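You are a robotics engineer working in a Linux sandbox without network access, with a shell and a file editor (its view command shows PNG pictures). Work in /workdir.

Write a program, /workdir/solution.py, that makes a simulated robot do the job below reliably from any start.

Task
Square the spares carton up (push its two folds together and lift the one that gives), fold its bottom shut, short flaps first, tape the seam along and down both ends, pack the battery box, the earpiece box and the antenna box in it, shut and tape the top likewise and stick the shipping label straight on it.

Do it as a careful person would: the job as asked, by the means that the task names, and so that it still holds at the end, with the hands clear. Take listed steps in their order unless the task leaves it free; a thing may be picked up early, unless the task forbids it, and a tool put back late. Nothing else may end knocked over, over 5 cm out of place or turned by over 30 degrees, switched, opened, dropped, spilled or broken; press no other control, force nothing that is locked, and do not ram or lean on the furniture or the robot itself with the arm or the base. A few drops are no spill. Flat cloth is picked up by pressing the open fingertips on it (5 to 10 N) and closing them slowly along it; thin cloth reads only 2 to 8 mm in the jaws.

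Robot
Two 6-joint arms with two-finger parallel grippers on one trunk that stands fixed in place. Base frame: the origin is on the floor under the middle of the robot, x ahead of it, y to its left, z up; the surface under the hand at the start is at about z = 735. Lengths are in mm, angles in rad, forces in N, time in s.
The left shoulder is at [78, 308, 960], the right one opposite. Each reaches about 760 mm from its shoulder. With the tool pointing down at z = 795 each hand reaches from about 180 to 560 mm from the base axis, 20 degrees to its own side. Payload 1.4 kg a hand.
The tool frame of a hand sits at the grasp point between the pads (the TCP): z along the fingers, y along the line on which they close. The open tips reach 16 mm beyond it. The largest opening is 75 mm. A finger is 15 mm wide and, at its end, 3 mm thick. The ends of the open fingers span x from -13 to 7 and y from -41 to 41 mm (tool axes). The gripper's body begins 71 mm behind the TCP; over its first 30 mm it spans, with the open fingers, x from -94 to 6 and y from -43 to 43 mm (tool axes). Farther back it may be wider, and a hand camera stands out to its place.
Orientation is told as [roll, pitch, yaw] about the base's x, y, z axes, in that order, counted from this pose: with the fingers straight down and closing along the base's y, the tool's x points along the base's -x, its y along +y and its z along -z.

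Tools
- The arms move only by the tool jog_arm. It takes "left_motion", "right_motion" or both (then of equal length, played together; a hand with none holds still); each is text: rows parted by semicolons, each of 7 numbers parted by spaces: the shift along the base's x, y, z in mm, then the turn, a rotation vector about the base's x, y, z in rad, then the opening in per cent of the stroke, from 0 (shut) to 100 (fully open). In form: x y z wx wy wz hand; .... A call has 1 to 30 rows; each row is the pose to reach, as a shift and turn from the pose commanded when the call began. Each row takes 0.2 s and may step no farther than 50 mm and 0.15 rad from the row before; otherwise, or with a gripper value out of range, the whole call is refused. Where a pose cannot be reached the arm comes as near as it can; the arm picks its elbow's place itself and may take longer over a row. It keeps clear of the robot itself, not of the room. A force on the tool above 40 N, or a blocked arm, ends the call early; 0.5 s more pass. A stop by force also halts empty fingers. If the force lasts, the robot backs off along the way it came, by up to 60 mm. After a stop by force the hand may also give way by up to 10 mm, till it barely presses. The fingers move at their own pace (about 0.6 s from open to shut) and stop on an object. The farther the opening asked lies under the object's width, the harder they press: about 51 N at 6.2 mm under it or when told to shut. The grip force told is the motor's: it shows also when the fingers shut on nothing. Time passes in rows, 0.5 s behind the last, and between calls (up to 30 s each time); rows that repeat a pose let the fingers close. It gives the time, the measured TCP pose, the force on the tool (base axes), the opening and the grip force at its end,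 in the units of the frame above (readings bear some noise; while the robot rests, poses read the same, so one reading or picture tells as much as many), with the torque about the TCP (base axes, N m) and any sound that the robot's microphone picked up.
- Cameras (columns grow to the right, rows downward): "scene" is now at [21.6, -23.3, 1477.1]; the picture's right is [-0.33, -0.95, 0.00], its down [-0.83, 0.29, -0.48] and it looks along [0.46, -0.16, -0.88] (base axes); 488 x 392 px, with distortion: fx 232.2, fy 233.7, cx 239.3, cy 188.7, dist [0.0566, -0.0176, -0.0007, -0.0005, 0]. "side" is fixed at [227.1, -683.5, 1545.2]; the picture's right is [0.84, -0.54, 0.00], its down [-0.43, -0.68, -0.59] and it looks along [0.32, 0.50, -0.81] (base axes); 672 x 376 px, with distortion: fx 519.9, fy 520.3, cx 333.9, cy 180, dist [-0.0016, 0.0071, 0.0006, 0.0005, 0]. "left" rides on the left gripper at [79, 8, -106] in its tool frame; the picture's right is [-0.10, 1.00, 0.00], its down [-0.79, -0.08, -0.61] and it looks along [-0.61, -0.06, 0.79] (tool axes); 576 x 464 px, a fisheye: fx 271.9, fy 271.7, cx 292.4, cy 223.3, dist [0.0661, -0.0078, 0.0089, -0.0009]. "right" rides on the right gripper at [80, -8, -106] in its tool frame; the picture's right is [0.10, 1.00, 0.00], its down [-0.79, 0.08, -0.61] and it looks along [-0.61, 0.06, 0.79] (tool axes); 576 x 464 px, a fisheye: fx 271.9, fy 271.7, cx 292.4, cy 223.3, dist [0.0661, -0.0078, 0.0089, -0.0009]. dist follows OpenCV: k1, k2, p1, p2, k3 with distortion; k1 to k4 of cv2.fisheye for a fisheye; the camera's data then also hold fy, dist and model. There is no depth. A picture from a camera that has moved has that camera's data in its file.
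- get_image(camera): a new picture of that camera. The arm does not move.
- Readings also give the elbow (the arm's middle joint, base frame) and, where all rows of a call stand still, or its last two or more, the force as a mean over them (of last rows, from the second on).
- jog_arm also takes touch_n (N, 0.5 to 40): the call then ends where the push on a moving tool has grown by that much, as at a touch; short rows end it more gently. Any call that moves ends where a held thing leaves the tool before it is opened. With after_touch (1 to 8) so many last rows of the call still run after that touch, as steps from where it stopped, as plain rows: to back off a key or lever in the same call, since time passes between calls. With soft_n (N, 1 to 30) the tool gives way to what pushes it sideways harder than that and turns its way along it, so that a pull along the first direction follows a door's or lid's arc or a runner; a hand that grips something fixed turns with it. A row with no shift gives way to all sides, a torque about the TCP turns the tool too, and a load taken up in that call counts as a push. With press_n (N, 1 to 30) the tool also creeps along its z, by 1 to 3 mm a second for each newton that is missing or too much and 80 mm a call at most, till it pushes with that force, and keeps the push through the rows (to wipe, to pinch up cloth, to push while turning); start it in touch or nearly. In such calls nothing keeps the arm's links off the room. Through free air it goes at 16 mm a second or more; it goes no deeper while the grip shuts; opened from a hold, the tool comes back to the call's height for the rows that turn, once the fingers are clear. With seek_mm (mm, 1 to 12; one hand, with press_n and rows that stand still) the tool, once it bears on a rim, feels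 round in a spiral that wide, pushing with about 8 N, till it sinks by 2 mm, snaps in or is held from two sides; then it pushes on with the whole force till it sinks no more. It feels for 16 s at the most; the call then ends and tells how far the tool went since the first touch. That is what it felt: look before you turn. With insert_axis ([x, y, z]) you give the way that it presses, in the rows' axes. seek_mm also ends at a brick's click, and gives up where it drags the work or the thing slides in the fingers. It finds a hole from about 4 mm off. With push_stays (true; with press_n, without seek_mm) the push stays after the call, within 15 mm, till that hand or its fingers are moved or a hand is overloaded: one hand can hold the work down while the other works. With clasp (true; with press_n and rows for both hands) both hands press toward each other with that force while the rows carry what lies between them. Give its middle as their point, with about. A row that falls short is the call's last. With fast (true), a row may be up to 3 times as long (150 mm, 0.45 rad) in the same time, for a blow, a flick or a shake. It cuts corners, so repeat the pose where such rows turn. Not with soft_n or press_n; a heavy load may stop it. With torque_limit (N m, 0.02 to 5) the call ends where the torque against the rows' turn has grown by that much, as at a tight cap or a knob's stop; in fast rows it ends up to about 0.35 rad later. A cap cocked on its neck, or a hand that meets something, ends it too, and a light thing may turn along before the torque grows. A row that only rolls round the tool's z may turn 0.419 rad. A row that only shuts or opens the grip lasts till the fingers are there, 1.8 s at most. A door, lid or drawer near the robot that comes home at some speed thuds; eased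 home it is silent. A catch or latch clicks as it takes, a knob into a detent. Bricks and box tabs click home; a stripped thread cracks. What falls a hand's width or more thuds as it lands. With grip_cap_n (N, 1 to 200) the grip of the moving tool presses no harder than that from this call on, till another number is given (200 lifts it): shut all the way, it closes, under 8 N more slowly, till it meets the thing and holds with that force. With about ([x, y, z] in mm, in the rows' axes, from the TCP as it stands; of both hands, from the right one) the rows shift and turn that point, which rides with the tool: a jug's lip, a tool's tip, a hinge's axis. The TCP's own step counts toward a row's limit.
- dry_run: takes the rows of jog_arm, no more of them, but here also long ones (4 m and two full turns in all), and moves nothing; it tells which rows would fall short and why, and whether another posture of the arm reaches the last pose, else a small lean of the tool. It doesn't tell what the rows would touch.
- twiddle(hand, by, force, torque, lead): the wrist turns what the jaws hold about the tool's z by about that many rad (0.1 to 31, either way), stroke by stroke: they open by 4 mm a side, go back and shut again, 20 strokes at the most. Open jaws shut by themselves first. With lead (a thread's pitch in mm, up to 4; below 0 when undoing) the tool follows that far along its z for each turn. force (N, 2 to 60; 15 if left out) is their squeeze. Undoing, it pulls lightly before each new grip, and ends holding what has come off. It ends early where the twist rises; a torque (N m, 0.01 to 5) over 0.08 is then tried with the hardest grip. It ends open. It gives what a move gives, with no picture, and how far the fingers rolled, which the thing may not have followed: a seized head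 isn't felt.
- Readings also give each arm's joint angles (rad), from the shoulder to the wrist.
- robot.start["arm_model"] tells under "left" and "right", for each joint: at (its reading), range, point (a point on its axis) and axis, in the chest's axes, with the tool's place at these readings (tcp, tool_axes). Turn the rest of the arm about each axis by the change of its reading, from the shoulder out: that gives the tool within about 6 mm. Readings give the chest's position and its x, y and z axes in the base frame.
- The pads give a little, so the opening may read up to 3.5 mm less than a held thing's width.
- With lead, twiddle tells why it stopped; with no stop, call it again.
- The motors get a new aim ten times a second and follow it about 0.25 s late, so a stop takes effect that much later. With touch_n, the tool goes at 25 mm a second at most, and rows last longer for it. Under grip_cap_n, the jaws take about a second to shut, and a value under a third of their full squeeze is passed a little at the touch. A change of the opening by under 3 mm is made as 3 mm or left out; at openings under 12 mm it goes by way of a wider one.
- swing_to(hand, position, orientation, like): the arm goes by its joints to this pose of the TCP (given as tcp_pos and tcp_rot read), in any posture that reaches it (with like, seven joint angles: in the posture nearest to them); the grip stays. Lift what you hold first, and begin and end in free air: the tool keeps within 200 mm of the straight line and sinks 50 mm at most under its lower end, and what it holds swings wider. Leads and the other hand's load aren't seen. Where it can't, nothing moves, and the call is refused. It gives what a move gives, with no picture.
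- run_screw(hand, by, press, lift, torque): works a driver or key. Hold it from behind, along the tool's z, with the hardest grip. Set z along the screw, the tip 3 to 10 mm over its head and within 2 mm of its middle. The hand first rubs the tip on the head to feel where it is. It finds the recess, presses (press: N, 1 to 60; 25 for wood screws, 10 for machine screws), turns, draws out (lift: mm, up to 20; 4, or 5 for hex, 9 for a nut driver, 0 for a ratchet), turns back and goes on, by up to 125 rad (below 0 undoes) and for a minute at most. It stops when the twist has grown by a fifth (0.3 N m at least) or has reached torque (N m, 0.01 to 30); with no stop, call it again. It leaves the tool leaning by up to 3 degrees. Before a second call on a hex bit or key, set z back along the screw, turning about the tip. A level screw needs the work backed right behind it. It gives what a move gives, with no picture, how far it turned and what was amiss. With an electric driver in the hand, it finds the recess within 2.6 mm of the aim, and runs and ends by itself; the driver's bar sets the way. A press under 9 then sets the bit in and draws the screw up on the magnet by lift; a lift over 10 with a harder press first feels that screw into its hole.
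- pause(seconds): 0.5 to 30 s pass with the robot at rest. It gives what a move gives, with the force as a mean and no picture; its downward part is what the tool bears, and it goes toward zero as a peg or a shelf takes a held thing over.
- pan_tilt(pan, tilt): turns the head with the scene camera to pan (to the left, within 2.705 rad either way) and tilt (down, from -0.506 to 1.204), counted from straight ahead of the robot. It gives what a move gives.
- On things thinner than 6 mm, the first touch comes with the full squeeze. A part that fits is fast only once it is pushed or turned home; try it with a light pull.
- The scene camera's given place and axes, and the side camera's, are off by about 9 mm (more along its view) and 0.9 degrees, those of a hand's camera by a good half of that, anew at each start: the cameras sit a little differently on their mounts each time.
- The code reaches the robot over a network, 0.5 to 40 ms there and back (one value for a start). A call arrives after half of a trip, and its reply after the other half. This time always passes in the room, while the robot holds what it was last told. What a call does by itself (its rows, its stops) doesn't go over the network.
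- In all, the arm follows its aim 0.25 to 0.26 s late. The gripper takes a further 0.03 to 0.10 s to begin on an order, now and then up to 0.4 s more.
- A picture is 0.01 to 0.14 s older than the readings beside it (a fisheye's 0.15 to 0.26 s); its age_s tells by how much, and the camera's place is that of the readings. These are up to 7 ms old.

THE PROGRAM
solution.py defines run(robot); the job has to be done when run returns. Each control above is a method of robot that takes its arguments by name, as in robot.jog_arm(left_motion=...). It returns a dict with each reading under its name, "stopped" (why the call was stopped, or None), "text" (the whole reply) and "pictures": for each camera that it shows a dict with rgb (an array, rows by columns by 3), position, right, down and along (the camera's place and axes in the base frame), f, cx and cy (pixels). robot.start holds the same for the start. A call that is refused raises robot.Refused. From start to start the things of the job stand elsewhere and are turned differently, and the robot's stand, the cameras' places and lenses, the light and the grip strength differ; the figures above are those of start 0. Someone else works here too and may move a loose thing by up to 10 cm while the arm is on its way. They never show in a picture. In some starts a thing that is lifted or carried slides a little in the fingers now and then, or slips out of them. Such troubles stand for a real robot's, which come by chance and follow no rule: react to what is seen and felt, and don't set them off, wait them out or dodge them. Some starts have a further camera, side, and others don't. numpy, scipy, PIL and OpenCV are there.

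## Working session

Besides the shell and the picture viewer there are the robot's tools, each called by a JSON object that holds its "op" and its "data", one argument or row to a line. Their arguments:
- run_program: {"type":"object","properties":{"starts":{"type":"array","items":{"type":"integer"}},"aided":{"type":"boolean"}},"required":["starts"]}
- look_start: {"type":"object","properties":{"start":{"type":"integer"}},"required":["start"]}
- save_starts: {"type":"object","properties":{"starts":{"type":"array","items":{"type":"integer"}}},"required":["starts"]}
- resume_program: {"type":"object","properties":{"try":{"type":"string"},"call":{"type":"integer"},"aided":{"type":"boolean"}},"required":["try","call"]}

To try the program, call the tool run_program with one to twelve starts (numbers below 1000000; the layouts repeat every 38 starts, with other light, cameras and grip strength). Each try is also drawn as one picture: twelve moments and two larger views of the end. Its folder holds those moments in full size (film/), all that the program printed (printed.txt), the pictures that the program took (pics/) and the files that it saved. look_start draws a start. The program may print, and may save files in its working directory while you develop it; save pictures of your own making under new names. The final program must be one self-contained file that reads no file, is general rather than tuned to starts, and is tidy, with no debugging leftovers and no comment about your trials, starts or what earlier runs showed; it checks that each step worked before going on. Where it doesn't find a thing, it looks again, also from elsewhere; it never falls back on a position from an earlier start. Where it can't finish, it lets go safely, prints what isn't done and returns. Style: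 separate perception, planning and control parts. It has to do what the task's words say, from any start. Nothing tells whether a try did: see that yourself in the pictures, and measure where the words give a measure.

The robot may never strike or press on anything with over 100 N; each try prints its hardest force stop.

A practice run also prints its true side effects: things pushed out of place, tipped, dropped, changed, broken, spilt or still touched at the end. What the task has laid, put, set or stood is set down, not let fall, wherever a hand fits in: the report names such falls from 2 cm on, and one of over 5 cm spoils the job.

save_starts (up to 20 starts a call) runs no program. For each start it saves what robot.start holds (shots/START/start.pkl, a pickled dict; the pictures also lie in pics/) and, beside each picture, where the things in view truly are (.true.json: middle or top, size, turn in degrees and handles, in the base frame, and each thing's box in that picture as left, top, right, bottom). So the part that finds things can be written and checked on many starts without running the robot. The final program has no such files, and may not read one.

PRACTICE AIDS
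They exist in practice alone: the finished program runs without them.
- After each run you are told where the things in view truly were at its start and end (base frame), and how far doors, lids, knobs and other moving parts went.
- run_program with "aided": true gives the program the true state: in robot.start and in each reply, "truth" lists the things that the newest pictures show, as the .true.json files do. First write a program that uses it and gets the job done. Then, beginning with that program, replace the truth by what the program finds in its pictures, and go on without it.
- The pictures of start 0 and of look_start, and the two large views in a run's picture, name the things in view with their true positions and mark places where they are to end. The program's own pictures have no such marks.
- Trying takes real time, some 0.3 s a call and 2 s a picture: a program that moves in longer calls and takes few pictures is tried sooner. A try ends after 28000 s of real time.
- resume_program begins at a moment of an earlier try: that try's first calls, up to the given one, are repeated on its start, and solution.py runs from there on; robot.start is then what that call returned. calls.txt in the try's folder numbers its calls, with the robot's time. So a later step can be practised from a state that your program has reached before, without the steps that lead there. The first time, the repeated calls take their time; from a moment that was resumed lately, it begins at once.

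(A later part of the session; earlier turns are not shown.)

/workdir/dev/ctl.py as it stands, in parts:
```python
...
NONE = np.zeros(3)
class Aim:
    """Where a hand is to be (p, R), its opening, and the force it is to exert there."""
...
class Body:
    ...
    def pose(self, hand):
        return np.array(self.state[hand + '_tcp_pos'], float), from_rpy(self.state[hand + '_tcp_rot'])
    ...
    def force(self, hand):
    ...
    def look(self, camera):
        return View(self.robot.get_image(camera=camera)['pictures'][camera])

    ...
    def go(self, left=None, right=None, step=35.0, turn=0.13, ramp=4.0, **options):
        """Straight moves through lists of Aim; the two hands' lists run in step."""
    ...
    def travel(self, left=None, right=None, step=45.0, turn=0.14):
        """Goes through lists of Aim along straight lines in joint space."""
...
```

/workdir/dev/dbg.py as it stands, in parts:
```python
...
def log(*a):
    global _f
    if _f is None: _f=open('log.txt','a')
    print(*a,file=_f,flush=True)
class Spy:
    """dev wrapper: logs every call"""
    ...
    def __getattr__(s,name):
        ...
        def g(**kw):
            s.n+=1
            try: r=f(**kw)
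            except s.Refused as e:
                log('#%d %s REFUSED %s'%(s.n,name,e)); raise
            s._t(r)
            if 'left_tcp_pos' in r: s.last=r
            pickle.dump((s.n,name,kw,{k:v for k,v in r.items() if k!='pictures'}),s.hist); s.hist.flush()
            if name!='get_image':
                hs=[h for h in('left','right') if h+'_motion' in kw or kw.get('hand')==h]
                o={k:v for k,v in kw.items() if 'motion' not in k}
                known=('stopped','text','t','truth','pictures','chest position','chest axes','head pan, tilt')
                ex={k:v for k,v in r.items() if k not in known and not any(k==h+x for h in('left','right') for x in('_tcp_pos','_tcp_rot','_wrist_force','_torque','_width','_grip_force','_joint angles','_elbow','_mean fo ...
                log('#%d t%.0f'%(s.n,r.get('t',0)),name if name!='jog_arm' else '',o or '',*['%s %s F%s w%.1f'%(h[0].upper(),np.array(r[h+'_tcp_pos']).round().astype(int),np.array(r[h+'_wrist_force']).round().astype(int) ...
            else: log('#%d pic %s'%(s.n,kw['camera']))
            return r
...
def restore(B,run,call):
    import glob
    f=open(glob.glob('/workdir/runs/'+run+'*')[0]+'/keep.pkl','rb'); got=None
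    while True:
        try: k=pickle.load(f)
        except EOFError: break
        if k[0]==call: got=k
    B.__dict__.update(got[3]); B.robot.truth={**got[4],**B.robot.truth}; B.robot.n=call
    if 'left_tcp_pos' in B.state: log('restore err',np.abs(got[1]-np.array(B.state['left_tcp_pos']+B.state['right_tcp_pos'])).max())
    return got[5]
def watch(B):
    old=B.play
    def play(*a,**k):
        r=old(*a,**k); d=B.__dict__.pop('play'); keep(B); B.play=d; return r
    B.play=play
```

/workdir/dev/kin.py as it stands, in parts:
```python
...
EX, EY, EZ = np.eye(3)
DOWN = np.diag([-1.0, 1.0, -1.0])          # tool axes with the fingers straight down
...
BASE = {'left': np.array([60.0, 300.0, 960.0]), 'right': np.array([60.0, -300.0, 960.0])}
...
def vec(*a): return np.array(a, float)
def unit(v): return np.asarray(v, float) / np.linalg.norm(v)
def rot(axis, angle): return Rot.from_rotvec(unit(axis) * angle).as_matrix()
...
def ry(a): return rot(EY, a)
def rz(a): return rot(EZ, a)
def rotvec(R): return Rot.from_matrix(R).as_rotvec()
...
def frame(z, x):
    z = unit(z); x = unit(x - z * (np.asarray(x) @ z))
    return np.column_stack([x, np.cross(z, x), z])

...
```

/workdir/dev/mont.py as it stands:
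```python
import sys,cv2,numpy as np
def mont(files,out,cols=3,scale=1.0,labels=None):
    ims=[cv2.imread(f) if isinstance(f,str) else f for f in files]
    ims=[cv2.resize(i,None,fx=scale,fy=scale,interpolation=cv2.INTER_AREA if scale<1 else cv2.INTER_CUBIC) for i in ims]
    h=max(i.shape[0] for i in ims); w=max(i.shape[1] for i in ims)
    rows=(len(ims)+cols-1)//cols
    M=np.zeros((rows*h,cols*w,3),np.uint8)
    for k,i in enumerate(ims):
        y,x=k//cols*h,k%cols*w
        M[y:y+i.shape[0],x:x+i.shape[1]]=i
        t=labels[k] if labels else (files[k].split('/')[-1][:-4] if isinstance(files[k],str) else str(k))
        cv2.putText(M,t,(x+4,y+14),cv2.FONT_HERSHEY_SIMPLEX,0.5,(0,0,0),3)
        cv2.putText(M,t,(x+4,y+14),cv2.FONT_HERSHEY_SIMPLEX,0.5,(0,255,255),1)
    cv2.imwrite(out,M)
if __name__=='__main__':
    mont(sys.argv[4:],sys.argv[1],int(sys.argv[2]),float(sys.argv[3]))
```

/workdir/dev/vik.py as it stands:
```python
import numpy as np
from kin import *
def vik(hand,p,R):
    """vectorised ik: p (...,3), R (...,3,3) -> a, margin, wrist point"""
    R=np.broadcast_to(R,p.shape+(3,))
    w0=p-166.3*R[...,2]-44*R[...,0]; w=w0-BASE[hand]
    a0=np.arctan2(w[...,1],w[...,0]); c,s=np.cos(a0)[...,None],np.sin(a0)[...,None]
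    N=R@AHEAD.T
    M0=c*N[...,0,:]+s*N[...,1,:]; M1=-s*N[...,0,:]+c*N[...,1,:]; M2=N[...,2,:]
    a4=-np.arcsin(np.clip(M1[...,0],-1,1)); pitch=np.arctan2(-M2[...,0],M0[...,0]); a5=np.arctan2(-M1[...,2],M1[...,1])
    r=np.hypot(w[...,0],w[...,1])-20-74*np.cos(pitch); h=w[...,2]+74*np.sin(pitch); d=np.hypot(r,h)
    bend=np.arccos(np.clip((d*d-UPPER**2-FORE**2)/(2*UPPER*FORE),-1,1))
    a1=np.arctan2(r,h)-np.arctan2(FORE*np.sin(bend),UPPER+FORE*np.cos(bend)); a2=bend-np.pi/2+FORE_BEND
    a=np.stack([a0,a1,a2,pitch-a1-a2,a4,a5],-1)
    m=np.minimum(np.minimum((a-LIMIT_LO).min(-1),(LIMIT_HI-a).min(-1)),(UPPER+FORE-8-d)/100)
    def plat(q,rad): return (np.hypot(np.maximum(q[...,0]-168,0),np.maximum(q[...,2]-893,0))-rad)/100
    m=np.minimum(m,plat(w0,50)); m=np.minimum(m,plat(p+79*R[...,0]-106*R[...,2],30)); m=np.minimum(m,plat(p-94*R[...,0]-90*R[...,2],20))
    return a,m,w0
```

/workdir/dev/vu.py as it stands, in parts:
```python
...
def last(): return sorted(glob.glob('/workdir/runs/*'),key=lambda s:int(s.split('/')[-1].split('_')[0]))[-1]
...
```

```bash
cd /workdir/dev; cat >> vik.py <<'EOF'
def balls(hand,a,p,R):
    """spheres (…,n,3) and radii covering arm and gripper"""
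    c,s=np.cos(a[...,0]),np.sin(a[...,0]); rad=np.stack([c,s,0*c],-1)
    def pl(t,x,z): return rad*(x*np.cos(t)+z*np.sin(t))[...,None]+EZ*(-x*np.sin(t)+z*np.cos(t))[...,None]
    sh=BASE[hand]+20*rad; el=sh+pl(a[...,1],0,264); t=a[...,1]+a[...,2]
    f0=el+pl(t,40,55); wr=el+pl(t,245,60)
    P=[sh+(el-sh)*k for k in(.2,.4,.6,.8,1)]+[f0+(wr-f0)*k for k in(0,.25,.5,.75,1)]; r=[40]*5+[36]*4+[40]
    for q,rr in(((-44,0,-200),42),((-44,0,-150),42),((-66,0,-90),45),((-22,0,-90),45),((79,0,-106),25),((30,0,-120),12),((-20,0,-45),25),((-4,0,-12),14)):
        P.append(p+R@vec(*q)); r.append(rr)
    return np.stack(P,-2),np.array(r,float)
def gap(A,ra,Bq,rb):
    return (np.linalg.norm(A[...,:,None,:]-Bq[...,None,:,:],axis=-1)-ra[:,None]-rb).min((-1,-2))
GUNB=np.array([(140,-49.5,0,28),(100,-25,0,30),(31,7.5,0,60),(-45,-17,0,20),(-80,-17,0,20),(-115,-17,0,20),(-140,-17,0,20)],float)
EOF
cat > s5.py <<'EOF'
from vik import *
import sys
np.set_printoptions(precision=2,suppress=True,linewidth=200)
ROLLER=vec(140,-49.5,0); GP=vec(-54,-17,-4)
def path(top): return [(-135,top-55,12),(-135,top,18),(-122,top+13,25),(-70,top+13,25),(30,top+13,35),(122,top+13,46),(135,top,46),(135,top-55,46),(140,top-60,25)]
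def G(phi,psi):
    s,c=np.sin(np.radians(phi)),np.cos(np.radians(phi))
    return rz(np.radians(psi)+np.pi)@np.column_stack([(s,0,-c),(c,0,s),(0,-1,0)])
RS=[];PAR=[]
for tilt in(20,35,50,65):
    for az in range(-150,31,20):
        for roll in range(-90,91,45):
            RS.append(rz(np.radians(az))@ry(-np.radians(tilt))@DOWN@rz(np.radians(roll))); PAR.append((tilt,az,roll))
RS=np.array(RS)
def evalu(gam,psi,c,top):
    GR=ry(-np.radians(90-gam))@DOWN@rz(np.pi)
    t=vec(np.cos(np.radians(psi)),np.sin(np.radians(psi)),0); n=np.cross(t,EZ); mm=9; obs=[]
    for s,z,phi in path(top):
        g=G(phi,psi); ro=c+t*s+EZ*z; p=ro+g@(GP-ROLLER); a,m,_=vik('right',p,g@GR); mm=min(mm,m)
        P,r=balls('right',a,p,g@GR); obs.append((np.r_[P,ro+(GUNB[:,:3]-ROLLER)@g.T],np.r_[r,GUNB[:,3]]))
    if mm<0.08: return None
    out=[mm]
    for offs,idx in(([t*s for s in(40,80)],range(4)),([t*s+n*72 for s in(-60,0,60)],range(3,9))):
        best=(-999,)
        for o in offs:
            p=c+o+EZ*top-16*RS[:,:,2]; a,m,_=vik('left',p,RS); P,r=balls('left',a,p,RS)
            cl=np.min([gap(P,r,*obs[i]) for i in idx],0)
            cl=np.where((m>0.1)&((P[:,10:15,2]-r[10:15]).min(1)>top-10),cl,-999); i=cl.argmax()
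            best=max(best,(round(cl[i]),round(o@t),PAR[i]))
        out.append(best)
    return out
for gam in(60,75):
  for psi in(105,120,135,150,165):
    for c in((440,-100),(500,-100),(440,-180),(500,-180),(540,-240)):
        o=[evalu(gam,psi,vec(*c,0),top) for top in(924,841)]
        if all(o): print(gam,psi,c,*['%.2f %s %s |'%tuple(x) for x in o])
EOF
python3 s5.py
```

```text
60 105 (440, -180) 0.36 (134, 80, (65, -70, -90)) (-42, -60, (65, -30, 90)) | 0.41 (134, 80, (65, -70, -90)) (-34, 60, (35, -50, -90)) |
60 105 (500, -180) 0.26 (134, 80, (65, -70, -90)) (-48, 0, (65, -30, 90)) | 0.48 (134, 80, (65, -70, -90)) (-47, 60, (50, -70, 0)) |
60 105 (540, -240) 0.59 (134, 80, (65, -70, -90)) (-55, 60, (65, -50, -90)) | 0.59 (134, 80, (65, -70, -90)) (-62, 60, (65, -50, -90)) |
60 120 (440, -100) 0.47 (134, 80, (65, -50, -90)) (-15, 60, (50, -90, 0)) | 0.28 (134, 80, (65, -50, -90)) (-1, 60, (50, -90, 0)) |
60 120 (500, -100) 0.46 (134, 80, (65, -50, -90)) (-22, 60, (65, -90, -90)) | 0.57 (134, 80, (65, -50, -90)) (-17, 60, (50, -90, 0)) |
60 120 (440, -180) 0.51 (134, 80, (65, -50, -90)) (11, 60, (50, -90, -45)) | 0.28 (134, 80, (65, -50, -90)) (11, 60, (50, -90, -45)) |
60 120 (500, -180) 0.63 (134, 80, (65, -50, -90)) (-32, 60, (50, -70, 0)) | 0.63 (134, 80, (65, -50, -90)) (-18, 60, (50, -70, 0)) |
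60 120 (540, -240) 0.52 (134, 80, (65, -50, -90)) (-52, 60, (65, -50, -90)) | 0.77 (134, 80, (65, -50, -90)) (-49, 60, (50, -70, 45)) |
60 135 (440, -100) 0.61 (134, 80, (65, -50, 90)) (34, 60, (50, -90, -45)) | 0.12 (134, 80, (65, -50, 90)) (54, 60, (65, -110, -90)) |
60 135 (500, -100) 0.56 (134, 80, (65, -50, 90)) (34, 60, (50, -90, -45)) | 0.52 (134, 80, (65, -50, 90)) (34, 60, (50, -90, -45)) |
60 135 (440, -180) 0.65 (134, 80, (65, -50, 90)) (34, 60, (50, -90, -45)) | 0.12 (134, 80, (65, -50, 90)) (34, 60, (50, -90, -45)) |
60 135 (500, -180) 0.56 (134, 80, (65, -50, 90)) (12, 60, (65, -90, -90)) | 0.52 (134, 80, (65, -50, 90)) (12, 60, (65, -90, -90)) |
60 135 (540, -240) 0.19 (134, 80, (65, -50, 90)) (-33, 60, (65, -70, -90)) | 0.48 (134, 80, (65, -50, 90)) (-24, 60, (50, -50, 0)) |
60 150 (440, -100) 0.68 (133, 80, (65, -30, -90)) (59, 60, (65, -110, -90)) | 0.10 (133, 80, (65, -30, -90)) (59, 60, (65, -110, -90)) |
60 150 (500, -100) 0.25 (133, 80, (65, -30, 90)) (44, 60, (65, -90, -90)) | 0.42 (133, 80, (65, -30, 90)) (44, 60, (65, -90, -90)) |
60 150 (440, -180) 0.52 (133, 80, (65, -30, -90)) (59, 60, (65, -110, -90)) | 0.10 (133, 80, (65, -30, -90)) (59, 60, (65, -110, -90)) |
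60 150 (500, -180) 0.21 (133, 80, (65, -30, 90)) (44, 60, (65, -90, -90)) | 0.27 (133, 80, (65, -30, 90)) (44, 60, (65, -90, -90)) |
60 165 (440, -100) 0.32 (134, 80, (65, -30, 90)) (59, 0, (65, -90, -90)) | 0.11 (132, 80, (65, -30, -90)) (59, 0, (65, -90, -90)) |
75 105 (440, -100) 0.40 (134, 80, (65, -70, -90)) (-39, 60, (50, -90, 0)) | 0.40 (134, 80, (65, -70, -90)) (-12, 60, (50, -90, 0)) |
75 105 (500, -100) 0.36 (134, 80, (65, -70, -90)) (-52, 60, (35, -30, -45)) | 0.50 (134, 80, (65, -70, -90)) (-34, 60, (35, -50, -90)) |
75 105 (440, -180) 0.46 (134, 80, (65, -70, -90)) (-39, 60, (50, -90, 0)) | 0.46 (134, 80, (65, -70, -90)) (-13, 60, (50, -90, 0)) |
75 105 (500, -180) 0.58 (134, 80, (65, -70, -90)) (-51, -60, (65, -50, 90)) | 0.58 (134, 80, (65, -70, -90)) (-44, 60, (50, -70, 0)) |
75 105 (540, -240) 0.72 (134, 80, (65, -70, -90)) (-55, 60, (65, -50, -90)) | 0.72 (134, 80, (65, -70, -90)) (-55, 60, (65, -50, -90)) |
75 120 (440, -100) 0.56 (134, 80, (65, -50, -90)) (-3, 60, (50, -90, -45)) | 0.33 (134, 80, (65, -50, -90)) (11, 60, (50, -90, -45)) |
75 120 (500, -100) 0.69 (134, 80, (65, -50, -90)) (-22, 60, (65, -90, -90)) | 0.69 (134, 80, (65, -50, -90)) (-1, 60, (50, -90, 0)) |
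75 120 (440, -180) 0.62 (134, 80, (65, -50, -90)) (11, 60, (50, -90, -45)) | 0.33 (134, 80, (65, -50, -90)) (11, 60, (50, -90, -45)) |
75 120 (500, -180) 0.77 (134, 80, (65, -50, -90)) (-32, 60, (50, -70, 0)) | 0.68 (134, 80, (65, -50, -90)) (-18, 60, (50, -70, 0)) |
75 120 (540, -240) 0.79 (134, 80, (65, -50, -90)) (-52, 60, (65, -50, -90)) | 0.62 (134, 80, (65, -50, -90)) (-49, 60, (50, -70, 45)) |
75 135 (440, -100) 0.75 (134, 80, (65, -50, 90)) (34, 60, (50, -90, -45)) | 0.09 (134, 80, (65, -50, 90)) (54, 60, (65, -110, -90)) |
75 135 (500, -100) 0.84 (134, 80, (65, -50, 90)) (34, 60, (50, -90, -45)) | 0.61 (134, 80, (65, -50, 90)) (34, 60, (50, -90, -45)) |
75 135 (440, -180) 0.51 (134, 80, (65, -50, 90)) (34, 60, (50, -90, -45)) | 0.09 (134, 80, (65, -50, 90)) (34, 60, (50, -90, -45)) |
75 135 (500, -180) 0.57 (134, 80, (65, -50, 90)) (12, 60, (65, -90, -90)) | 0.39 (134, 80, (65, -50, 90)) (12, 60, (65, -90, -90)) |
75 135 (540, -240) 0.47 (134, 80, (65, -50, 90)) (-33, 60, (65, -70, -90)) | 0.28 (134, 80, (65, -50, 90)) (-24, 60, (50, -50, 0)) |
75 150 (500, -100) 0.51 (133, 80, (65, -30, 90)) (44, 60, (65, -90, -90)) | 0.33 (133, 80, (65, -30, 90)) (44, 60, (65, -90, -90)) |
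```

```bash
cd /workdir
cat > dev/job.py <<'EOF'
from dbg import *
from ctl import *
TABLE=735.0
def tip(p,R,**k): return Aim(p-16*R[:,2],R,**k)
def tip_of(B,h):
    p,R=B.pose(h); return p+16*R[:,2]
def truth_carton(robot):
    """centre and axes (u,v,w) from the live truth"""
    T={t['name']:t for t in robot.last.get('truth') or []}
    g=lambda k:vec(*T['spares carton'+k]['centre']) if 'spares carton'+k in T else None
    W=[T[k] for k in T if k.endswith('wall')]
    if not W: return None
    v=-unit(T['spares carton left wall']['axis'] if 'spares carton left wall' in T else W[0]['axis'])
    P=[(g(k),q) for k,q in(('',(0,-86.75)),(' back wall',(0,86.75)),(' left wall',(-121.75,0)),(' right wall',(121.75,0))) if g(k) is not None]
    if len(P)<2: return None
    X=np.array([p for p,_ in P]); Q=np.array([(q[0],0,q[1]) for _,q in P])
    R=Rot.align_vectors(np.r_[X-X.mean(0),[200*v]],np.r_[Q-Q.mean(0),[200*EY]])[0].as_matrix()
    return X.mean(0)-R@Q.mean(0),R
def say(robot,tag):
    k=truth_carton(robot); T=robot.truth; g=lambda k:T.get('spares carton '+k,{}).get('now','?')
    s='?' if k is None else 'o %s u %s v %s'%(k[0].round(),(k[1][:,0]*100).round().astype(int),(k[1][:,1]*100).round().astype(int))
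    log('   ',tag,s,'wall',g('left wall'),'bot',*[g(k+' bottom flap') for k in('left','right','front','back')],'top',*[g(k+' top flap') for k in('left','right','front','back')])
def clasp_tool(n,m,beta,roll):
    z=np.cos(np.radians(beta))*n+np.sin(np.radians(beta))*m
    return z
EOF
cat > solution.py <<'EOF'
import sys
sys.path.insert(0,'/workdir/dev')
from job import *
def run(robot):
    robot=Spy(robot); B=Body(robot); restore(B,'022',43); watch(B)
    B.look('scene');B.look('side')
    o=vec(449,-87,824); u=-EY; v=EX
    def tool(n,a0,b,r):
        m=rot(-u,np.radians(a0))@v
        return frame(np.cos(np.radians(b))*n+np.sin(np.radians(b))*m,np.cross(-u,m))@rz(np.radians(r))
    RL=tool(u,30,35,-60); RR=tool(-u,15,35,60)
    c=o-20*v
    B.travel(left=[tip(c-u*190+EZ*60,RL,grip=0)],right=[Aim(B.aim['right'].p+u*60),tip(c+u*190+EZ*40,RR,grip=0)])
    B.go(left=tip(c-u*140,RL),right=tip(c+u*140,RR),step=20)
    B.go(left=[tip(c-u*124,RL),Aim(push=7*u)],right=[tip(c+u*124,RR),Aim(push=-7*u)],step=8,ramp=2)
    say(robot,'clasped'); log(B.force('left'),B.force('right'),tip_of(B,'left'),tip_of(B,'right'))
    B.look('side')
    for a in(0,30,60,90):
        Q=rot(-u,np.radians(a)); h=156*np.sin(np.radians(a))+89*np.cos(np.radians(a))+12
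        p=vec(429,-87,735+h)
        B.go(left=tip(p-u*124,Q@RL,push=7*u+0.6*EZ),right=tip(p+u*124,Q@RR,push=-7*u+0.6*EZ),step=15,turn=0.08)
        say(robot,a); log(B.force('left'),B.force('right'),tip_of(B,'left'),tip_of(B,'right'))
        if a==60: B.look('side')
    p=vec(429,-87,735+154)
    B.go(left=tip(p-u*124,Q@RL,push=7*u),right=tip(p+u*124,Q@RR,push=-7*u),step=5); say(robot,'down')
    B.go(left=[Aim(push=NONE),tip(p-u*150,Q@RL)],right=[Aim(push=NONE),tip(p+u*150,Q@RR)],step=10,ramp=2); say(robot,'free')
    B.look('side');B.look('scene'); say(robot,'free')
EOF
python3 dev/fake.py 022 43
```

```text
Traceback (most recent call last):
  File "/workdir/dev/fake.py", line 43, in <module>
    runpy.run_path('/workdir/solution.py')['run'](Fake(st)); print('fake ok')
    ~~~~~~~~~~~~~~~~~~~~~~~~~~~~~~~~~~~~~~~~~~~~~^^^^^^^^^^
  File "/workdir/solution.py", line 5, in run
    robot=Spy(robot); B=Body(robot); restore(B,'022',43); watch(B)
                                     ~~~~~~~^^^^^^^^^^^^
  File "/workdir/dev/dbg.py", line 51, in restore
    B.__dict__.update(got[3]); B.robot.truth={**got[4],**B.robot.truth}; B.robot.n=call
                      ~~~^^^
TypeError: 'NoneType' object is not subscriptable
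```

```bash
cd /workdir; sed -i 's/if k\[0\]==call: got=k/if k[0]<=call: got=k/' dev/dbg.py; sed -i "s/            if 'left_tcp_pos' in r: s.last=r/            if r.get('truth'): s.last=r/" dev/dbg.py; python3 dev/fake.py 022 43
```

```text
fake ok
```

{"op": "resume_program", "data": {
  "try": "022_start14",
  "call": 43,
  "aided": true
}}

```text
start 14: the program ran to its end; ended at 77 s after 15 calls; force stops 0; side effects: ship carton back is still touched; picture: runs/023_start14/film.png
truly, at the start (base frame, mm): spares carton middle [450.0, -95.0, 737.0], turned -90.0 degrees; battery box middle [361.0, 78.0, 749.0], turned -26.0 degrees; spares carton inside top [405.0, -95.0, 823.0], turned -90.0 degrees; earpiece box middle [301.0, 179.0, 751.0], turned 46.0 degrees; antenna box middle [401.0, 253.0, 748.0], turned -83.0 degrees; shipping label middle [600.0, 150.0, 810.0], turned -90.0 degrees; spares carton front bottom flap middle [356.0, -95.0, 737.0], turned to 0.0 degrees (shut 90.0, open 0.0); spares carton left bottom flap middle [360.0, -60.0, 744.0], turned to 0.0 degrees (shut 90.0, open 0.0); spares carton back bottom flap middle [356.0, -265.0, 747.0], turned to 0.0 degrees (shut 90.0, open 0.0); spares carton left wall middle [450.0, -60.0, 744.0], turned to 2.0 degrees (shut 90.0, open 0.0); spares carton right bottom flap middle [360.0, -300.0, 740.0], turned to -0.0 degrees (shut 90.0, open 0.0); spares carton back wall middle [450.0, -265.0, 747.0], turned to 178.0 degrees (shut 90.0, open 0.0); spares carton right wall middle [450.0, -300.0, 740.0], turned to 2.0 degrees (shut 90.0, open 0.0); label feeder middle [626.0, 150.0, 772.0], turned -90.0 degrees; spares carton left top flap middle [540.0, -60.0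, 744.0], turned to 0.0 degrees (shut 90.0, open 0.0); spares carton front top flap middle [544.0, -95.0, 737.0], turned to 0.0 degrees (shut 90.0, open 0.0)
truly, at the end (base frame, mm): spares carton middle [448.0, -52.0, 737.0], turned -87.0 degrees; battery box middle [354.0, 104.0, 749.0], turned -9.0 degrees; spares carton inside top [404.0, -54.0, 824.0], turned -87.0 degrees; earpiece box middle [301.0, 179.0, 751.0], turned 46.0 degrees; antenna box middle [401.0, 253.0, 748.0], turned -83.0 degrees; shipping label middle [600.0, 150.0, 810.0], turned -90.0 degrees; spares carton back wall middle [448.0, -33.0, 910.0], turned to 83.9 degrees (shut 90.0, open 0.0); spares carton right wall middle [455.0, -164.0, 824.0], turned to 96.1 degrees (shut 90.0, open 0.0); spares carton left wall middle [441.0, 79.0, 823.0], turned to 96.1 degrees (shut 90.0, open 0.0); spares carton right bottom flap middle [365.0, -169.0, 824.0], turned to -0.0 degrees (shut 90.0, open 0.0); spares carton back bottom flap middle [354.0, -39.0, 910.0], turned to 0.1 degrees (shut 90.0, open 0.0); spares carton left bottom flap middle [351.0, 73.0, 824.0], turned to 1.3 degrees (shut 90.0, open 0.0); spares carton back top flap middle [542.0, -28.0, 910.0], turned to -0.9 degrees (shut 90.0, open 0.0); spares carton left top flap middle [531.0, 83.0, 823.0], turned to 1.3 degrees (shut 90.0, open 0.0); spares carton right top flap middle [545.0, -159.0, 823.0], turned to -0.0 degrees (shut 90.0, open 0.0); spares carton front bottom flap middle [354.0, -57.0, 738.0], turned to 0.5 degrees (shut 90.0, open 0.0)
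truly, parts that move: spares carton front bottom flap turns from 90 (shut) to 0 (open) degrees: 0 at the start, 0 to 0.5 on the way, 0.5 at the end; spares carton left bottom flap turns from 90 (shut) to 0 (open) degrees: 0 at the start, 0 to 2.1 on the way, 1.3 at the end; spares carton back bottom flap turns from 90 (shut) to 0 (open) degrees: 0 at the start, 0 to 0.1 on the way, 0.1 at the end; spares carton left wall turns from 90 (shut) to 0 (open) degrees: 2 at the start, 2 to 135 on the way, 96.1 at the end; spares carton right bottom flap turns from 90 (shut) to 0 (open) degrees: -0 at the start, -0 to -0 on the way, -0 at the end; spares carton back wall turns from 90 (shut) to 0 (open) degrees: 178 at the start, 45 to 178 on the way, 83.9 at the end; spares carton right wall turns from 90 (shut) to 0 (open) degrees: 2 at the start, 2 to 135 on the way, 96.1 at the end; spares carton left top flap turns from 90 (shut) to 0 (open) degrees: 0 at the start, 0 to 5.2 on the way, 1.3 at the end
```

```bash
cd /workdir; cat > dev/show.sh <<'EOF'
#!/bin/bash
# show.sh [npics cols scale] : log of the last try + montage of its last pictures
d=$(ls -d runs/* | sort | tail -1)
grep -v " pic " $d/log.txt | cut -c1-${W:-170} | paste -sd' ' | sed 's/ #/\n#/g; s/  */ /g' | tail -${N:-50}
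[ -n "$1" ] && python3 dev/mont.py v/a.png $2 $3 $(ls $d/pics/*${C}.png | tail -$1)
EOF
chmod +x dev/show.sh; dev/show.sh 4 2 0.8
```

```text
restore err 0.40000000000009095
#46 t64 L [422 118 888] F[ 2 1 -1] w0.0 R [ 420 -288 864] F[ 2 -2 -2] w0.0 
#47 t65 L [420 67 828] F[-2 2 4] w0.0 R [ 421 -241 830] F[ 0 -2 2] w0.0 
#48 t67 L [418 50 828] F[-1 5 -3] w0.0 R [ 420 -225 824] F[ 1 -8 -1] w0.0 clasped o [449. -85. 820.] u [ 1 -99 -10] v [100 1 -1] wall 71.9 bot 1.3 -0.0 0.3 0.0 top 1.3 -0.0 0.5 -1.2 [ 0.7 -7.7 -0.1] [-0.2 7.6 0.1] [425.4 36.7 822.9] [ 429.1 -212.2 822. ]
#50 t68 L [414 40 848] F[0 1 1] w0.0 R [ 411 -213 836] F[ 1 0 -5] w0.0 0 o [454. -86. 842.] u [ 5 -100 -3] v [100 5 -6] wall 57.3 bot 1.3 -0.0 0.3 0.0 top 1.3 -0.0 0.5 -1.2 [-0.2 -2.6 0. ] [-0.9 1.5 1.1] [421.8 26.5 844.1] [ 419.7 -199.7 833.7]
#51 t70 L [417 35 921] F[-2 0 -2] w0.0 R [ 414 -212 911] F[ 4 -4 -3] w0.0 30 o [448. -63. 848.] u [ 5 -100 8] v [100 5 0] wall 67.2 bot 1.3 -0.0 0.5 0.0 top 1.3 -0.0 0.5 -1.1 [-0.3 0.4 -0.1] [0.2 1.4 0.6] [420.8 21.1 914.1] [ 420.1 -198.2 905.4]
#52 t72 L [422 34 948] F[-2 0 0] w0.0 R [ 421 -208 946] F[-1 0 0] w0.0 60 o [447. -56. 824.] u [ 5 -100 -2] v [100 5 0] wall 86.2 bot 1.3 -0.0 0.5 0.1 top 1.3 -0.0 0.5 -0.9 [-0.3 0.5 0.4] [-0.6 -0. 0.1] [421.6 20.4 939.2] [ 423.1 -194.5 937.8]
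#54 t74 L [430 32 935] F[-7 -2 3] w0.0 R [ 430 -208 922] F[-6 4 1] w0.0 90 o [447. -58. 824.] u [ 5 -100 -3] v [100 5 0] wall 85.3 bot 1.3 -0.0 0.5 0.1 top 1.3 -0.0 0.5 -0.9 [ 0.6 -0.2 -2.2] [-0.6 -0.1 0.2] [425.4 18.8 928.4] [ 427.8 -194.3 914.3]
#55 t75 L [431 31 935] F[-4 0 6] w0.0 R [ 431 -209 916] F[-2 -1 2] w0.0 down o [447. -59. 823.] u [ 5 -100 -3] v [100 5 0] wall 84.8 bot 1.3 -0.0 0.5 0.1 top 1.3 -0.0 0.5 -0.9
#56 t77 L [434 69 932] F[-2 -1 8] w0.0 R [ 431 -250 899] F[-3 1 1] w0.0 free o [448. -42. 824.] u [ 6 -100 4] v [100 6 -1] wall 96.1 bot 1.3 -0.0 0.5 0.1 top 1.3 -0.0 0.5 -0.9 free o [448. -42. 824.] u [ 6 -100 4] v [100 6 -1] wall 96.1 bot 1.3 -0.0 0.5 0.1 top 1.3 -0.0 0.5 -0.9
```

View /workdir/v/a.png

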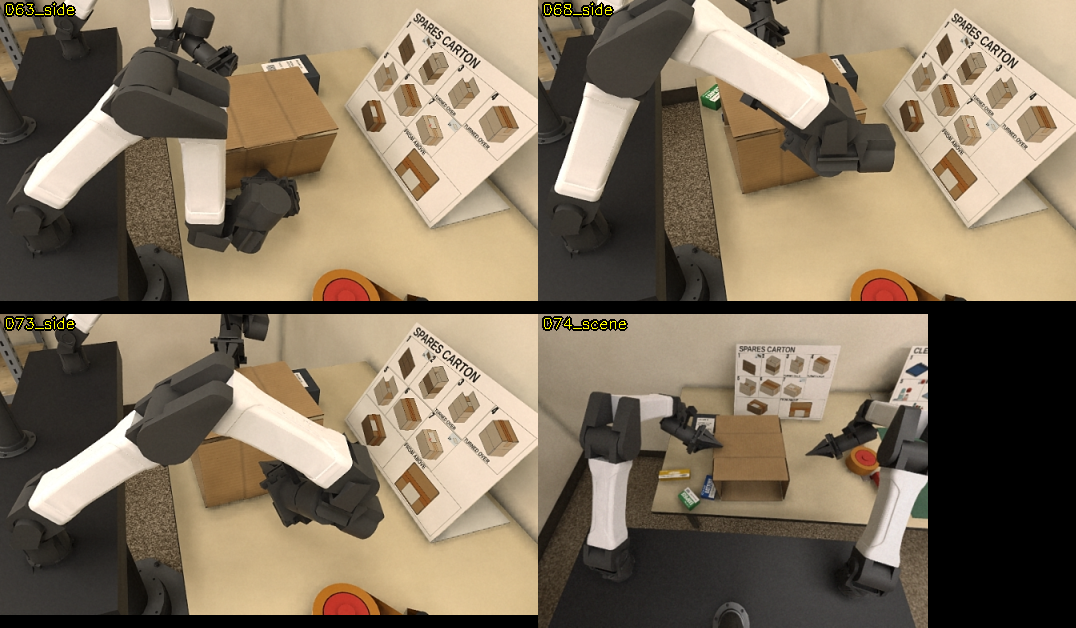

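```bash
cd /workdir; sed -i 's/RL=tool(u,30,35,-60)/RL=tool(u,25,35,-90)/; s/left=\[tip(c-u\*190+EZ\*60,RL,grip=0)\]/left=[tip(c-u*190+EZ*60,RL,grip=90)]/; s/7\*u/5*u/g' solution.py; python3 dev/fake.py 022 43
```

```text
fake ok
```

{"op": "resume_program", "data": {
  "try": "022_start14",
  "call": 43,
  "aided": true
}}

```text
start 14: the program ran to its end; ended at 76 s after 15 calls; force stops 0; side effects: ship carton back is still touched; picture: runs/024_start14/film.png
truly, at the start (base frame, mm): spares carton middle [450.0, -95.0, 737.0], turned -90.0 degrees; battery box middle [361.0, 78.0, 749.0], turned -26.0 degrees; spares carton inside top [405.0, -95.0, 823.0], turned -90.0 degrees; earpiece box middle [301.0, 179.0, 751.0], turned 46.0 degrees; antenna box middle [401.0, 253.0, 748.0], turned -83.0 degrees; shipping label middle [600.0, 150.0, 810.0], turned -90.0 degrees; spares carton front bottom flap middle [356.0, -95.0, 737.0], turned to 0.0 degrees (shut 90.0, open 0.0); spares carton left bottom flap middle [360.0, -60.0, 744.0], turned to 0.0 degrees (shut 90.0, open 0.0); spares carton back bottom flap middle [356.0, -265.0, 747.0], turned to 0.0 degrees (shut 90.0, open 0.0); spares carton left wall middle [450.0, -60.0, 744.0], turned to 2.0 degrees (shut 90.0, open 0.0); spares carton right bottom flap middle [360.0, -300.0, 740.0], turned to -0.0 degrees (shut 90.0, open 0.0); spares carton back wall middle [450.0, -265.0, 747.0], turned to 178.0 degrees (shut 90.0, open 0.0); spares carton right wall middle [450.0, -300.0, 740.0], turned to 2.0 degrees (shut 90.0, open 0.0); label feeder middle [626.0, 150.0, 772.0], turned -90.0 degrees; spares carton left top flap middle [540.0, -60.0, 744.0], turned to 0.0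 degrees (shut 90.0, open 0.0); spares carton front top flap middle [544.0, -95.0, 737.0], turned to 0.0 degrees (shut 90.0, open 0.0)
truly, at the end (base frame, mm): spares carton middle [420.0, -65.0, 737.0], turned -82.0 degrees; battery box middle [359.0, 94.0, 749.0], turned -15.0 degrees; earpiece box middle [301.0, 179.0, 751.0], turned 46.0 degrees; antenna box middle [401.0, 253.0, 748.0], turned -83.0 degrees; shipping label middle [600.0, 150.0, 810.0], turned -90.0 degrees; spares carton left wall middle [407.0, 26.0, 819.0], turned to 69.2 degrees (shut 90.0, open 0.0); spares carton right wall middle [442.0, -215.0, 818.0], turned to 69.2 degrees (shut 90.0, open 0.0); spares carton left top flap middle [496.0, 38.0, 819.0], turned to 1.3 degrees (shut 90.0, open 0.0); spares carton back wall middle [429.0, -124.0, 899.0], turned to 110.8 degrees (shut 90.0, open 0.0); spares carton right bottom flap middle [353.0, -227.0, 817.0], turned to -0.0 degrees (shut 90.0, open 0.0); spares carton right top flap middle [531.0, -202.0, 817.0], turned to -0.0 degrees (shut 90.0, open 0.0); spares carton back bottom flap middle [336.0, -137.0, 899.0], turned to 0.1 degrees (shut 90.0, open 0.0); spares carton left bottom flap middle [318.0, 13.0, 819.0], turned to 1.3 degrees (shut 90.0, open 0.0); spares carton back top flap middle [522.0, -111.0, 900.0], turned to -0.8 degrees (shut 90.0, open 0.0); spares carton front bottom flap middle [327.0, -78.0, 737.0], turned to 1.0 degrees (shut 90.0, open 0.0); label feeder middle [626.0, 150.0, 772.0], turned -90.0 degrees
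truly, parts that move: spares carton front bottom flap turns from 90 (shut) to 0 (open) degrees: 0 at the start, 0 to 1.2 on the way, 1 at the end; spares carton left bottom flap turns from 90 (shut) to 0 (open) degrees: 0 at the start, 0 to 1.3 on the way, 1.3 at the end; spares carton back bottom flap turns from 90 (shut) to 0 (open) degrees: 0 at the start, 0 to 0.1 on the way, 0.1 at the end; spares carton left wall turns from 90 (shut) to 0 (open) degrees: 2 at the start, 2 to 90.9 on the way, 69.2 at the end; spares carton right bottom flap turns from 90 (shut) to 0 (open) degrees: -0 at the start, -0 to -0 on the way, -0 at the end; spares carton back wall turns from 90 (shut) to 0 (open) degrees: 178 at the start, 89.1 to 178 on the way, 110.8 at the end; spares carton right wall turns from 90 (shut) to 0 (open) degrees: 2 at the start, 2 to 90.9 on the way, 69.2 at the end; spares carton left top flap turns from 90 (shut) to 0 (open) degrees: 0 at the start, 0 to 1.3 on the way, 1.3 at the end
```

```bash
cd /workdir; dev/show.sh 4 2 0.8
```

```text
restore err 0.40000000000009095
#46 t64 L [424 117 888] F[1 1 0] w66.9 R [ 420 -288 864] F[ 2 -2 -2] w0.0 
#47 t65 L [421 66 828] F[0 2 4] w66.9 R [ 421 -241 830] F[ 0 -1 1] w0.0 
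#48 t67 L [420 52 828] F[-1 5 -1] w66.9 R [ 423 -228 828] F[ 0 -7 1] w0.0 clasped o [452. -85. 824.] u [ 0 -100 0] v [100 0 0] wall 89.7 bot 1.3 -0.0 0.3 0.0 top 1.3 -0.0 0.5 -1.2 [ 1. -7.3 -0.6] [-0.1 6.9 -1.2] [428.6 39.4 824.6] [ 431.7 -214.8 826.1]
#50 t68 L [418 52 837] F[-2 6 3] w66.9 R [ 424 -228 836] F[ 1 -6 -2] w0.0 0 o [451. -85. 831.] u [ 1 -100 0] v [100 1 -2] wall 89.1 bot 1.3 -0.0 0.3 0.0 top 1.3 -0.0 0.5 -1.2 [ 1.1 -6.9 0.7] [-0.7 6. -0.5] [426.7 39. 833.1] [ 432.6 -214.5 834.1]
#51 t70 L [418 43 916] F[-1 1 -1] w66.9 R [ 418 -217 910] F[ 0 -1 -3] w0.0 30 o [421. -75. 856.] u [ 14 -98 12] v [99 14 0] wall 63.9 bot 1.3 -0.0 1.2 0.0 top 1.3 -0.0 0.8 -1.0 [ 0.4 -2.3 -0.1] [-0.8 1.3 0.5] [423.3 29.6 909.1] [ 424. -203.6 903.8]
#52 t72 L [424 39 947] F[-1 0 0] w66.9 R [ 422 -212 944] F[-5 2 1] w0.0 60 o [422. -76. 823.] u [ 14 -99 -4] v [99 14 0] wall 82.8 bot 1.3 -0.0 1.0 0.1 top 1.3 -0.0 0.7 -0.9 [-0.1 -0.1 0.1] [ 0.1 0.1 -0.1] [424.2 25.3 938. ] [ 423.9 -198.8 935.3]
#54 t74 L [432 36 937] F[-8 -2 4] w66.9 R [ 431 -212 927] F[-6 4 2] w0.0 90 o [422. -77. 823.] u [ 14 -99 -5] v [99 14 0] wall 81.6 bot 1.3 -0.0 1.0 0.1 top 1.3 -0.0 0.7 -0.9 [-0.9 0.5 -2.4] [-0. 0.8 -1.4] [427.9 22.4 929.6] [ 428.8 -198.7 918.7]
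#55 t75 L [432 34 936] F[-2 1 7] w66.7 R [ 432 -214 926] F[-1 -4 6] w0.0 down o [422. -78. 823.] u [ 14 -99 -5] v [99 14 0] wall 80.9 bot 1.3 -0.0 1.0 0.1 top 1.3 -0.0 0.7 -0.9
#56 t76 L [433 75 899] F[-5 -1 1] w66.9 R [ 436 -249 916] F[-2 0 4] w0.0 free o [424. -94. 818.] u [ 14 -98 -12] v [99 14 0] wall 69.2 bot 1.3 -0.0 1.0 0.1 top 1.3 -0.0 0.7 -0.8 free o [424. -94. 818.] u [ 14 -98 -12] v [99 14 0] wall 69.2 bot 1.3 -0.0 1.0 0.1 top 1.3 -0.0 0.7 -0.8
```

View /workdir/v/a.png

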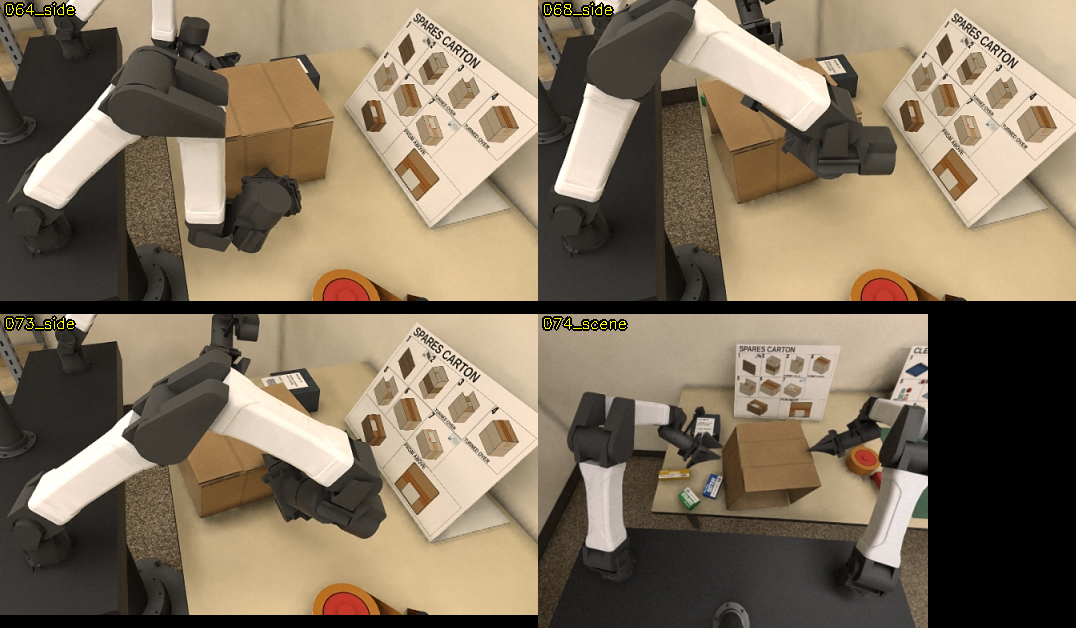

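```bash
cd /workdir; python3 - <<'EOF'
s=open('dev/job.py').read()
old=s[s.index("    P=[(g(k),q)"):s.index("    if len(P)<2")]
new='''    t=np.radians(W[0]['now'] if 'back' not in W[0]['name'] else 180-W[0]['now']); d=86.75*vec(np.cos(t),np.sin(t))
    P=[(g(k),q) for k,q in(('',-d),(' back wall',d),(' left wall',(-121.75,0)),(' right wall',(121.75,0))) if g(k) is not None]
'''
s=s.replace(old,new); open('dev/job.py','w').write(s)
EOF
cat > solution.py <<'EOF'
import sys
sys.path.insert(0,'/workdir/dev')
from job import *
def run(robot):
    robot=Spy(robot); B=Body(robot); restore(B,'024',50); watch(B)
    B.look('scene');B.look('side')
    u=-EY
    RL,RR=B.aim['left'].R,B.aim['right'].R
    for a in range(0,46,5):
        Q=rot(-u,np.radians(a)); h=156*np.sin(np.radians(a))+89*np.cos(np.radians(a))+25
        p=vec(429,-87,735+h)
        B.go(left=tip(p-u*124,Q@RL,push=6*u+0.6*EZ),right=tip(p+u*124,Q@RR,push=-6*u+0.6*EZ),step=8,turn=0.04)
        say(robot,a); log(B.force('left'),B.force('right'),tip_of(B,'left'),tip_of(B,'right'),np.degrees(rotvec(B.pose('left')[1]@(Q@RL).T)))
        if a in(0,10,20): B.look('scene'); B.look('left')
EOF
python3 dev/fake.py 024 50
```

```text
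fake ok
```

{"op": "resume_program", "data": {
  "try": "024_start14",
  "call": 50,
  "aided": true
}}

```text
start 14: the program ran to its end; ended at 80 s after 18 calls; force stops 0; side effects: none; picture: runs/025_start14/film.png
truly, at the start (base frame, mm): spares carton middle [450.0, -95.0, 737.0], turned -90.0 degrees; battery box middle [361.0, 78.0, 749.0], turned -26.0 degrees; spares carton inside top [405.0, -95.0, 823.0], turned -90.0 degrees; earpiece box middle [301.0, 179.0, 751.0], turned 46.0 degrees; antenna box middle [401.0, 253.0, 748.0], turned -83.0 degrees; shipping label middle [600.0, 150.0, 810.0], turned -90.0 degrees; spares carton front bottom flap middle [356.0, -95.0, 737.0], turned to 0.0 degrees (shut 90.0, open 0.0); spares carton left bottom flap middle [360.0, -60.0, 744.0], turned to 0.0 degrees (shut 90.0, open 0.0); spares carton back bottom flap middle [356.0, -265.0, 747.0], turned to 0.0 degrees (shut 90.0, open 0.0); spares carton left wall middle [450.0, -60.0, 744.0], turned to 2.0 degrees (shut 90.0, open 0.0); spares carton right bottom flap middle [360.0, -300.0, 740.0], turned to -0.0 degrees (shut 90.0, open 0.0); spares carton back wall middle [450.0, -265.0, 747.0], turned to 178.0 degrees (shut 90.0, open 0.0); spares carton right wall middle [450.0, -300.0, 740.0], turned to 2.0 degrees (shut 90.0, open 0.0); label feeder middle [626.0, 150.0, 772.0], turned -90.0 degrees; spares carton left top flap middle [540.0, -60.0, 744.0], turned to 0.0 degrees (shut 90.0, open 0.0); spares carton front top flap middle [544.0, -95.0, 737.0], turned to 0.0 degrees (shut 90.0, open 0.0)
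truly, at the end (base frame, mm): spares carton middle [431.0, -62.0, 737.0], turned -83.0 degrees; battery box middle [358.0, 95.0, 749.0], turned -14.0 degrees; spares carton inside top [387.0, -68.0, 823.0], turned -83.0 degrees; earpiece box middle [301.0, 179.0, 751.0], turned 46.0 degrees; antenna box middle [401.0, 253.0, 748.0], turned -83.0 degrees; shipping label middle [600.0, 150.0, 810.0], turned -90.0 degrees; spares carton right wall middle [448.0, -193.0, 823.0], turned to 82.8 degrees (shut 90.0, open 0.0); spares carton back wall middle [434.0, -83.0, 909.0], turned to 97.2 degrees (shut 90.0, open 0.0); spares carton left wall middle [417.0, 48.0, 823.0], turned to 82.8 degrees (shut 90.0, open 0.0); spares carton right bottom flap middle [358.0, -205.0, 823.0], turned to -0.0 degrees (shut 90.0, open 0.0); spares carton back bottom flap middle [340.0, -95.0, 909.0], turned to 0.1 degrees (shut 90.0, open 0.0); spares carton left bottom flap middle [328.0, 36.0, 823.0], turned to 1.3 degrees (shut 90.0, open 0.0); spares carton back top flap middle [527.0, -71.0, 910.0], turned to -0.7 degrees (shut 90.0, open 0.0); spares carton left top flap middle [506.0, 59.0, 823.0], turned to 1.3 degrees (shut 90.0, open 0.0); spares carton right top flap middle [537.0, -182.0, 823.0], turned to -0.0 degrees (shut 90.0, open 0.0); spares carton front bottom flap middle [338.0, -74.0, 737.0], turned to 0.6 degrees (shut 90.0, open 0.0)
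truly, parts that move: spares carton front bottom flap turns from 90 (shut) to 0 (open) degrees: 0 at the start, 0 to 0.6 on the way, 0.6 at the end; spares carton left bottom flap turns from 90 (shut) to 0 (open) degrees: 0 at the start, 0 to 1.3 on the way, 1.3 at the end; spares carton back bottom flap turns from 90 (shut) to 0 (open) degrees: 0 at the start, 0 to 0.1 on the way, 0.1 at the end; spares carton left wall turns from 90 (shut) to 0 (open) degrees: 2 at the start, 2 to 90.9 on the way, 82.8 at the end; spares carton right bottom flap turns from 90 (shut) to 0 (open) degrees: -0 at the start, -0 to -0 on the way, -0 at the end; spares carton back wall turns from 90 (shut) to 0 (open) degrees: 178 at the start, 89.1 to 178 on the way, 97.2 at the end; spares carton right wall turns from 90 (shut) to 0 (open) degrees: 2 at the start, 2 to 90.9 on the way, 82.8 at the end; spares carton left top flap turns from 90 (shut) to 0 (open) degrees: 0 at the start, 0 to 1.3 on the way, 1.3 at the end
```

```bash
cd /workdir; sed -i 's/ bot .* top [^ ]* [^ ]* [^ ]* [^ ]*$//' $(ls -d runs/* | tail -1)/log.txt; dev/show.sh 6 3 0.7 | cut -d' ' -f1,19-
```

```text
restore
#53 -6 -2] w0.0 0 o [452. -86. 843.] u [ 3 -100 0] v [100 3 -2] wall 88.3 [ 1. -7.1 1.2] [-1.7 6.4 -0.3] [426.3 38.1 845.3] [ 434.9 -215.1 846.2] [ 0.4 1. -0.3]
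#56 -2] w0.0 5 o [450. -86. 854.] u [ 3 -100 2] v [ 99 3 -10] wall 87.0 [ 1. -7.2 0.9] [-2.1 6.5 -0.2] [424.7 38. 856.9] [ 434. -215.1 860.3] [ 0.5 0.7 -0.5]
#57 -4] w0.0 10 o [434. -79. 851.] u [ 13 -96 25] v [99 13 0] wall 59.9 [-0.2 -1.7 0.4] [-2. 1.6 0.4] [420.5 27.4 879.7] [ 422.9 -203.3 872.8] [-0.8 -1. -2.5]
#60 -2] w0.0 15 o [434. -76. 856.] u [ 13 -95 30] v [99 13 0] wall 58.3 [-0.2 -0.6 0. ] [-0.5 1.4 0.6] [420.6 25.2 894.7] [ 420.4 -200.8 887. ] [-1.3 -1.5 -3. ]
#61 -1] w0.0 20 o [434. -74. 858.] u [ 13 -94 31] v [99 13 0] wall 58.4 [-0.3 0.3 0.2] [-0.2 1.6 0.5] [420.2 23.9 905.9] [ 421. -201.1 898.2] [-1.6 -1.3 -3.2]
#64 -2] w0.0 25 o [434. -72. 859.] u [ 13 -94 31] v [99 13 0] wall 59.3 [ 0.6 -0.9 0.5] [0.5 1.9 0.6] [419.8 24.7 915.3] [ 421.1 -201.1 908. ] [-1.4 -1.1 -3.4]
#65 -4 -3] w0.0 30 o [433. -71. 860.] u [ 13 -94 31] v [99 13 0] wall 60.4 [-0.1 -0.3 0.7] [-0. 2.2 0.1] [420.6 24.7 923.2] [ 421.9 -201.7 918.8] [-1.3 -1.1 -2.8]
#66 -1] w0.0 35 o [432. -68. 858.] u [ 13 -95 29] v [99 14 0] wall 63.8 [-0.3 -0. 0.5] [ 0.5 2.6 -0.1] [419.4 24.5 930.1] [ 423.1 -201.7 928.8] [-1.5 -1.1 -2.8]
#67 w0.0 40 o [432. -72. 823.] u [ 13 -99 0] v [99 13 0] wall 82.8 [0.1 0.4 0.5] [-0.6 0. 0.1] [420.1 23.1 937.5] [ 421.1 -197.5 935.6] [-1.9 -1.2 -3.2]
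#68 w0.0 45 o [432. -72. 823.] u [ 13 -99 0] v [99 13 0] wall 82.8 [-0.1 0.9 0.3] [ 0.4 0.4 -0.2] [419.8 22. 944.2] [ 422.2 -196.8 942.9] [-2.3 -1.4 -3.2]
```

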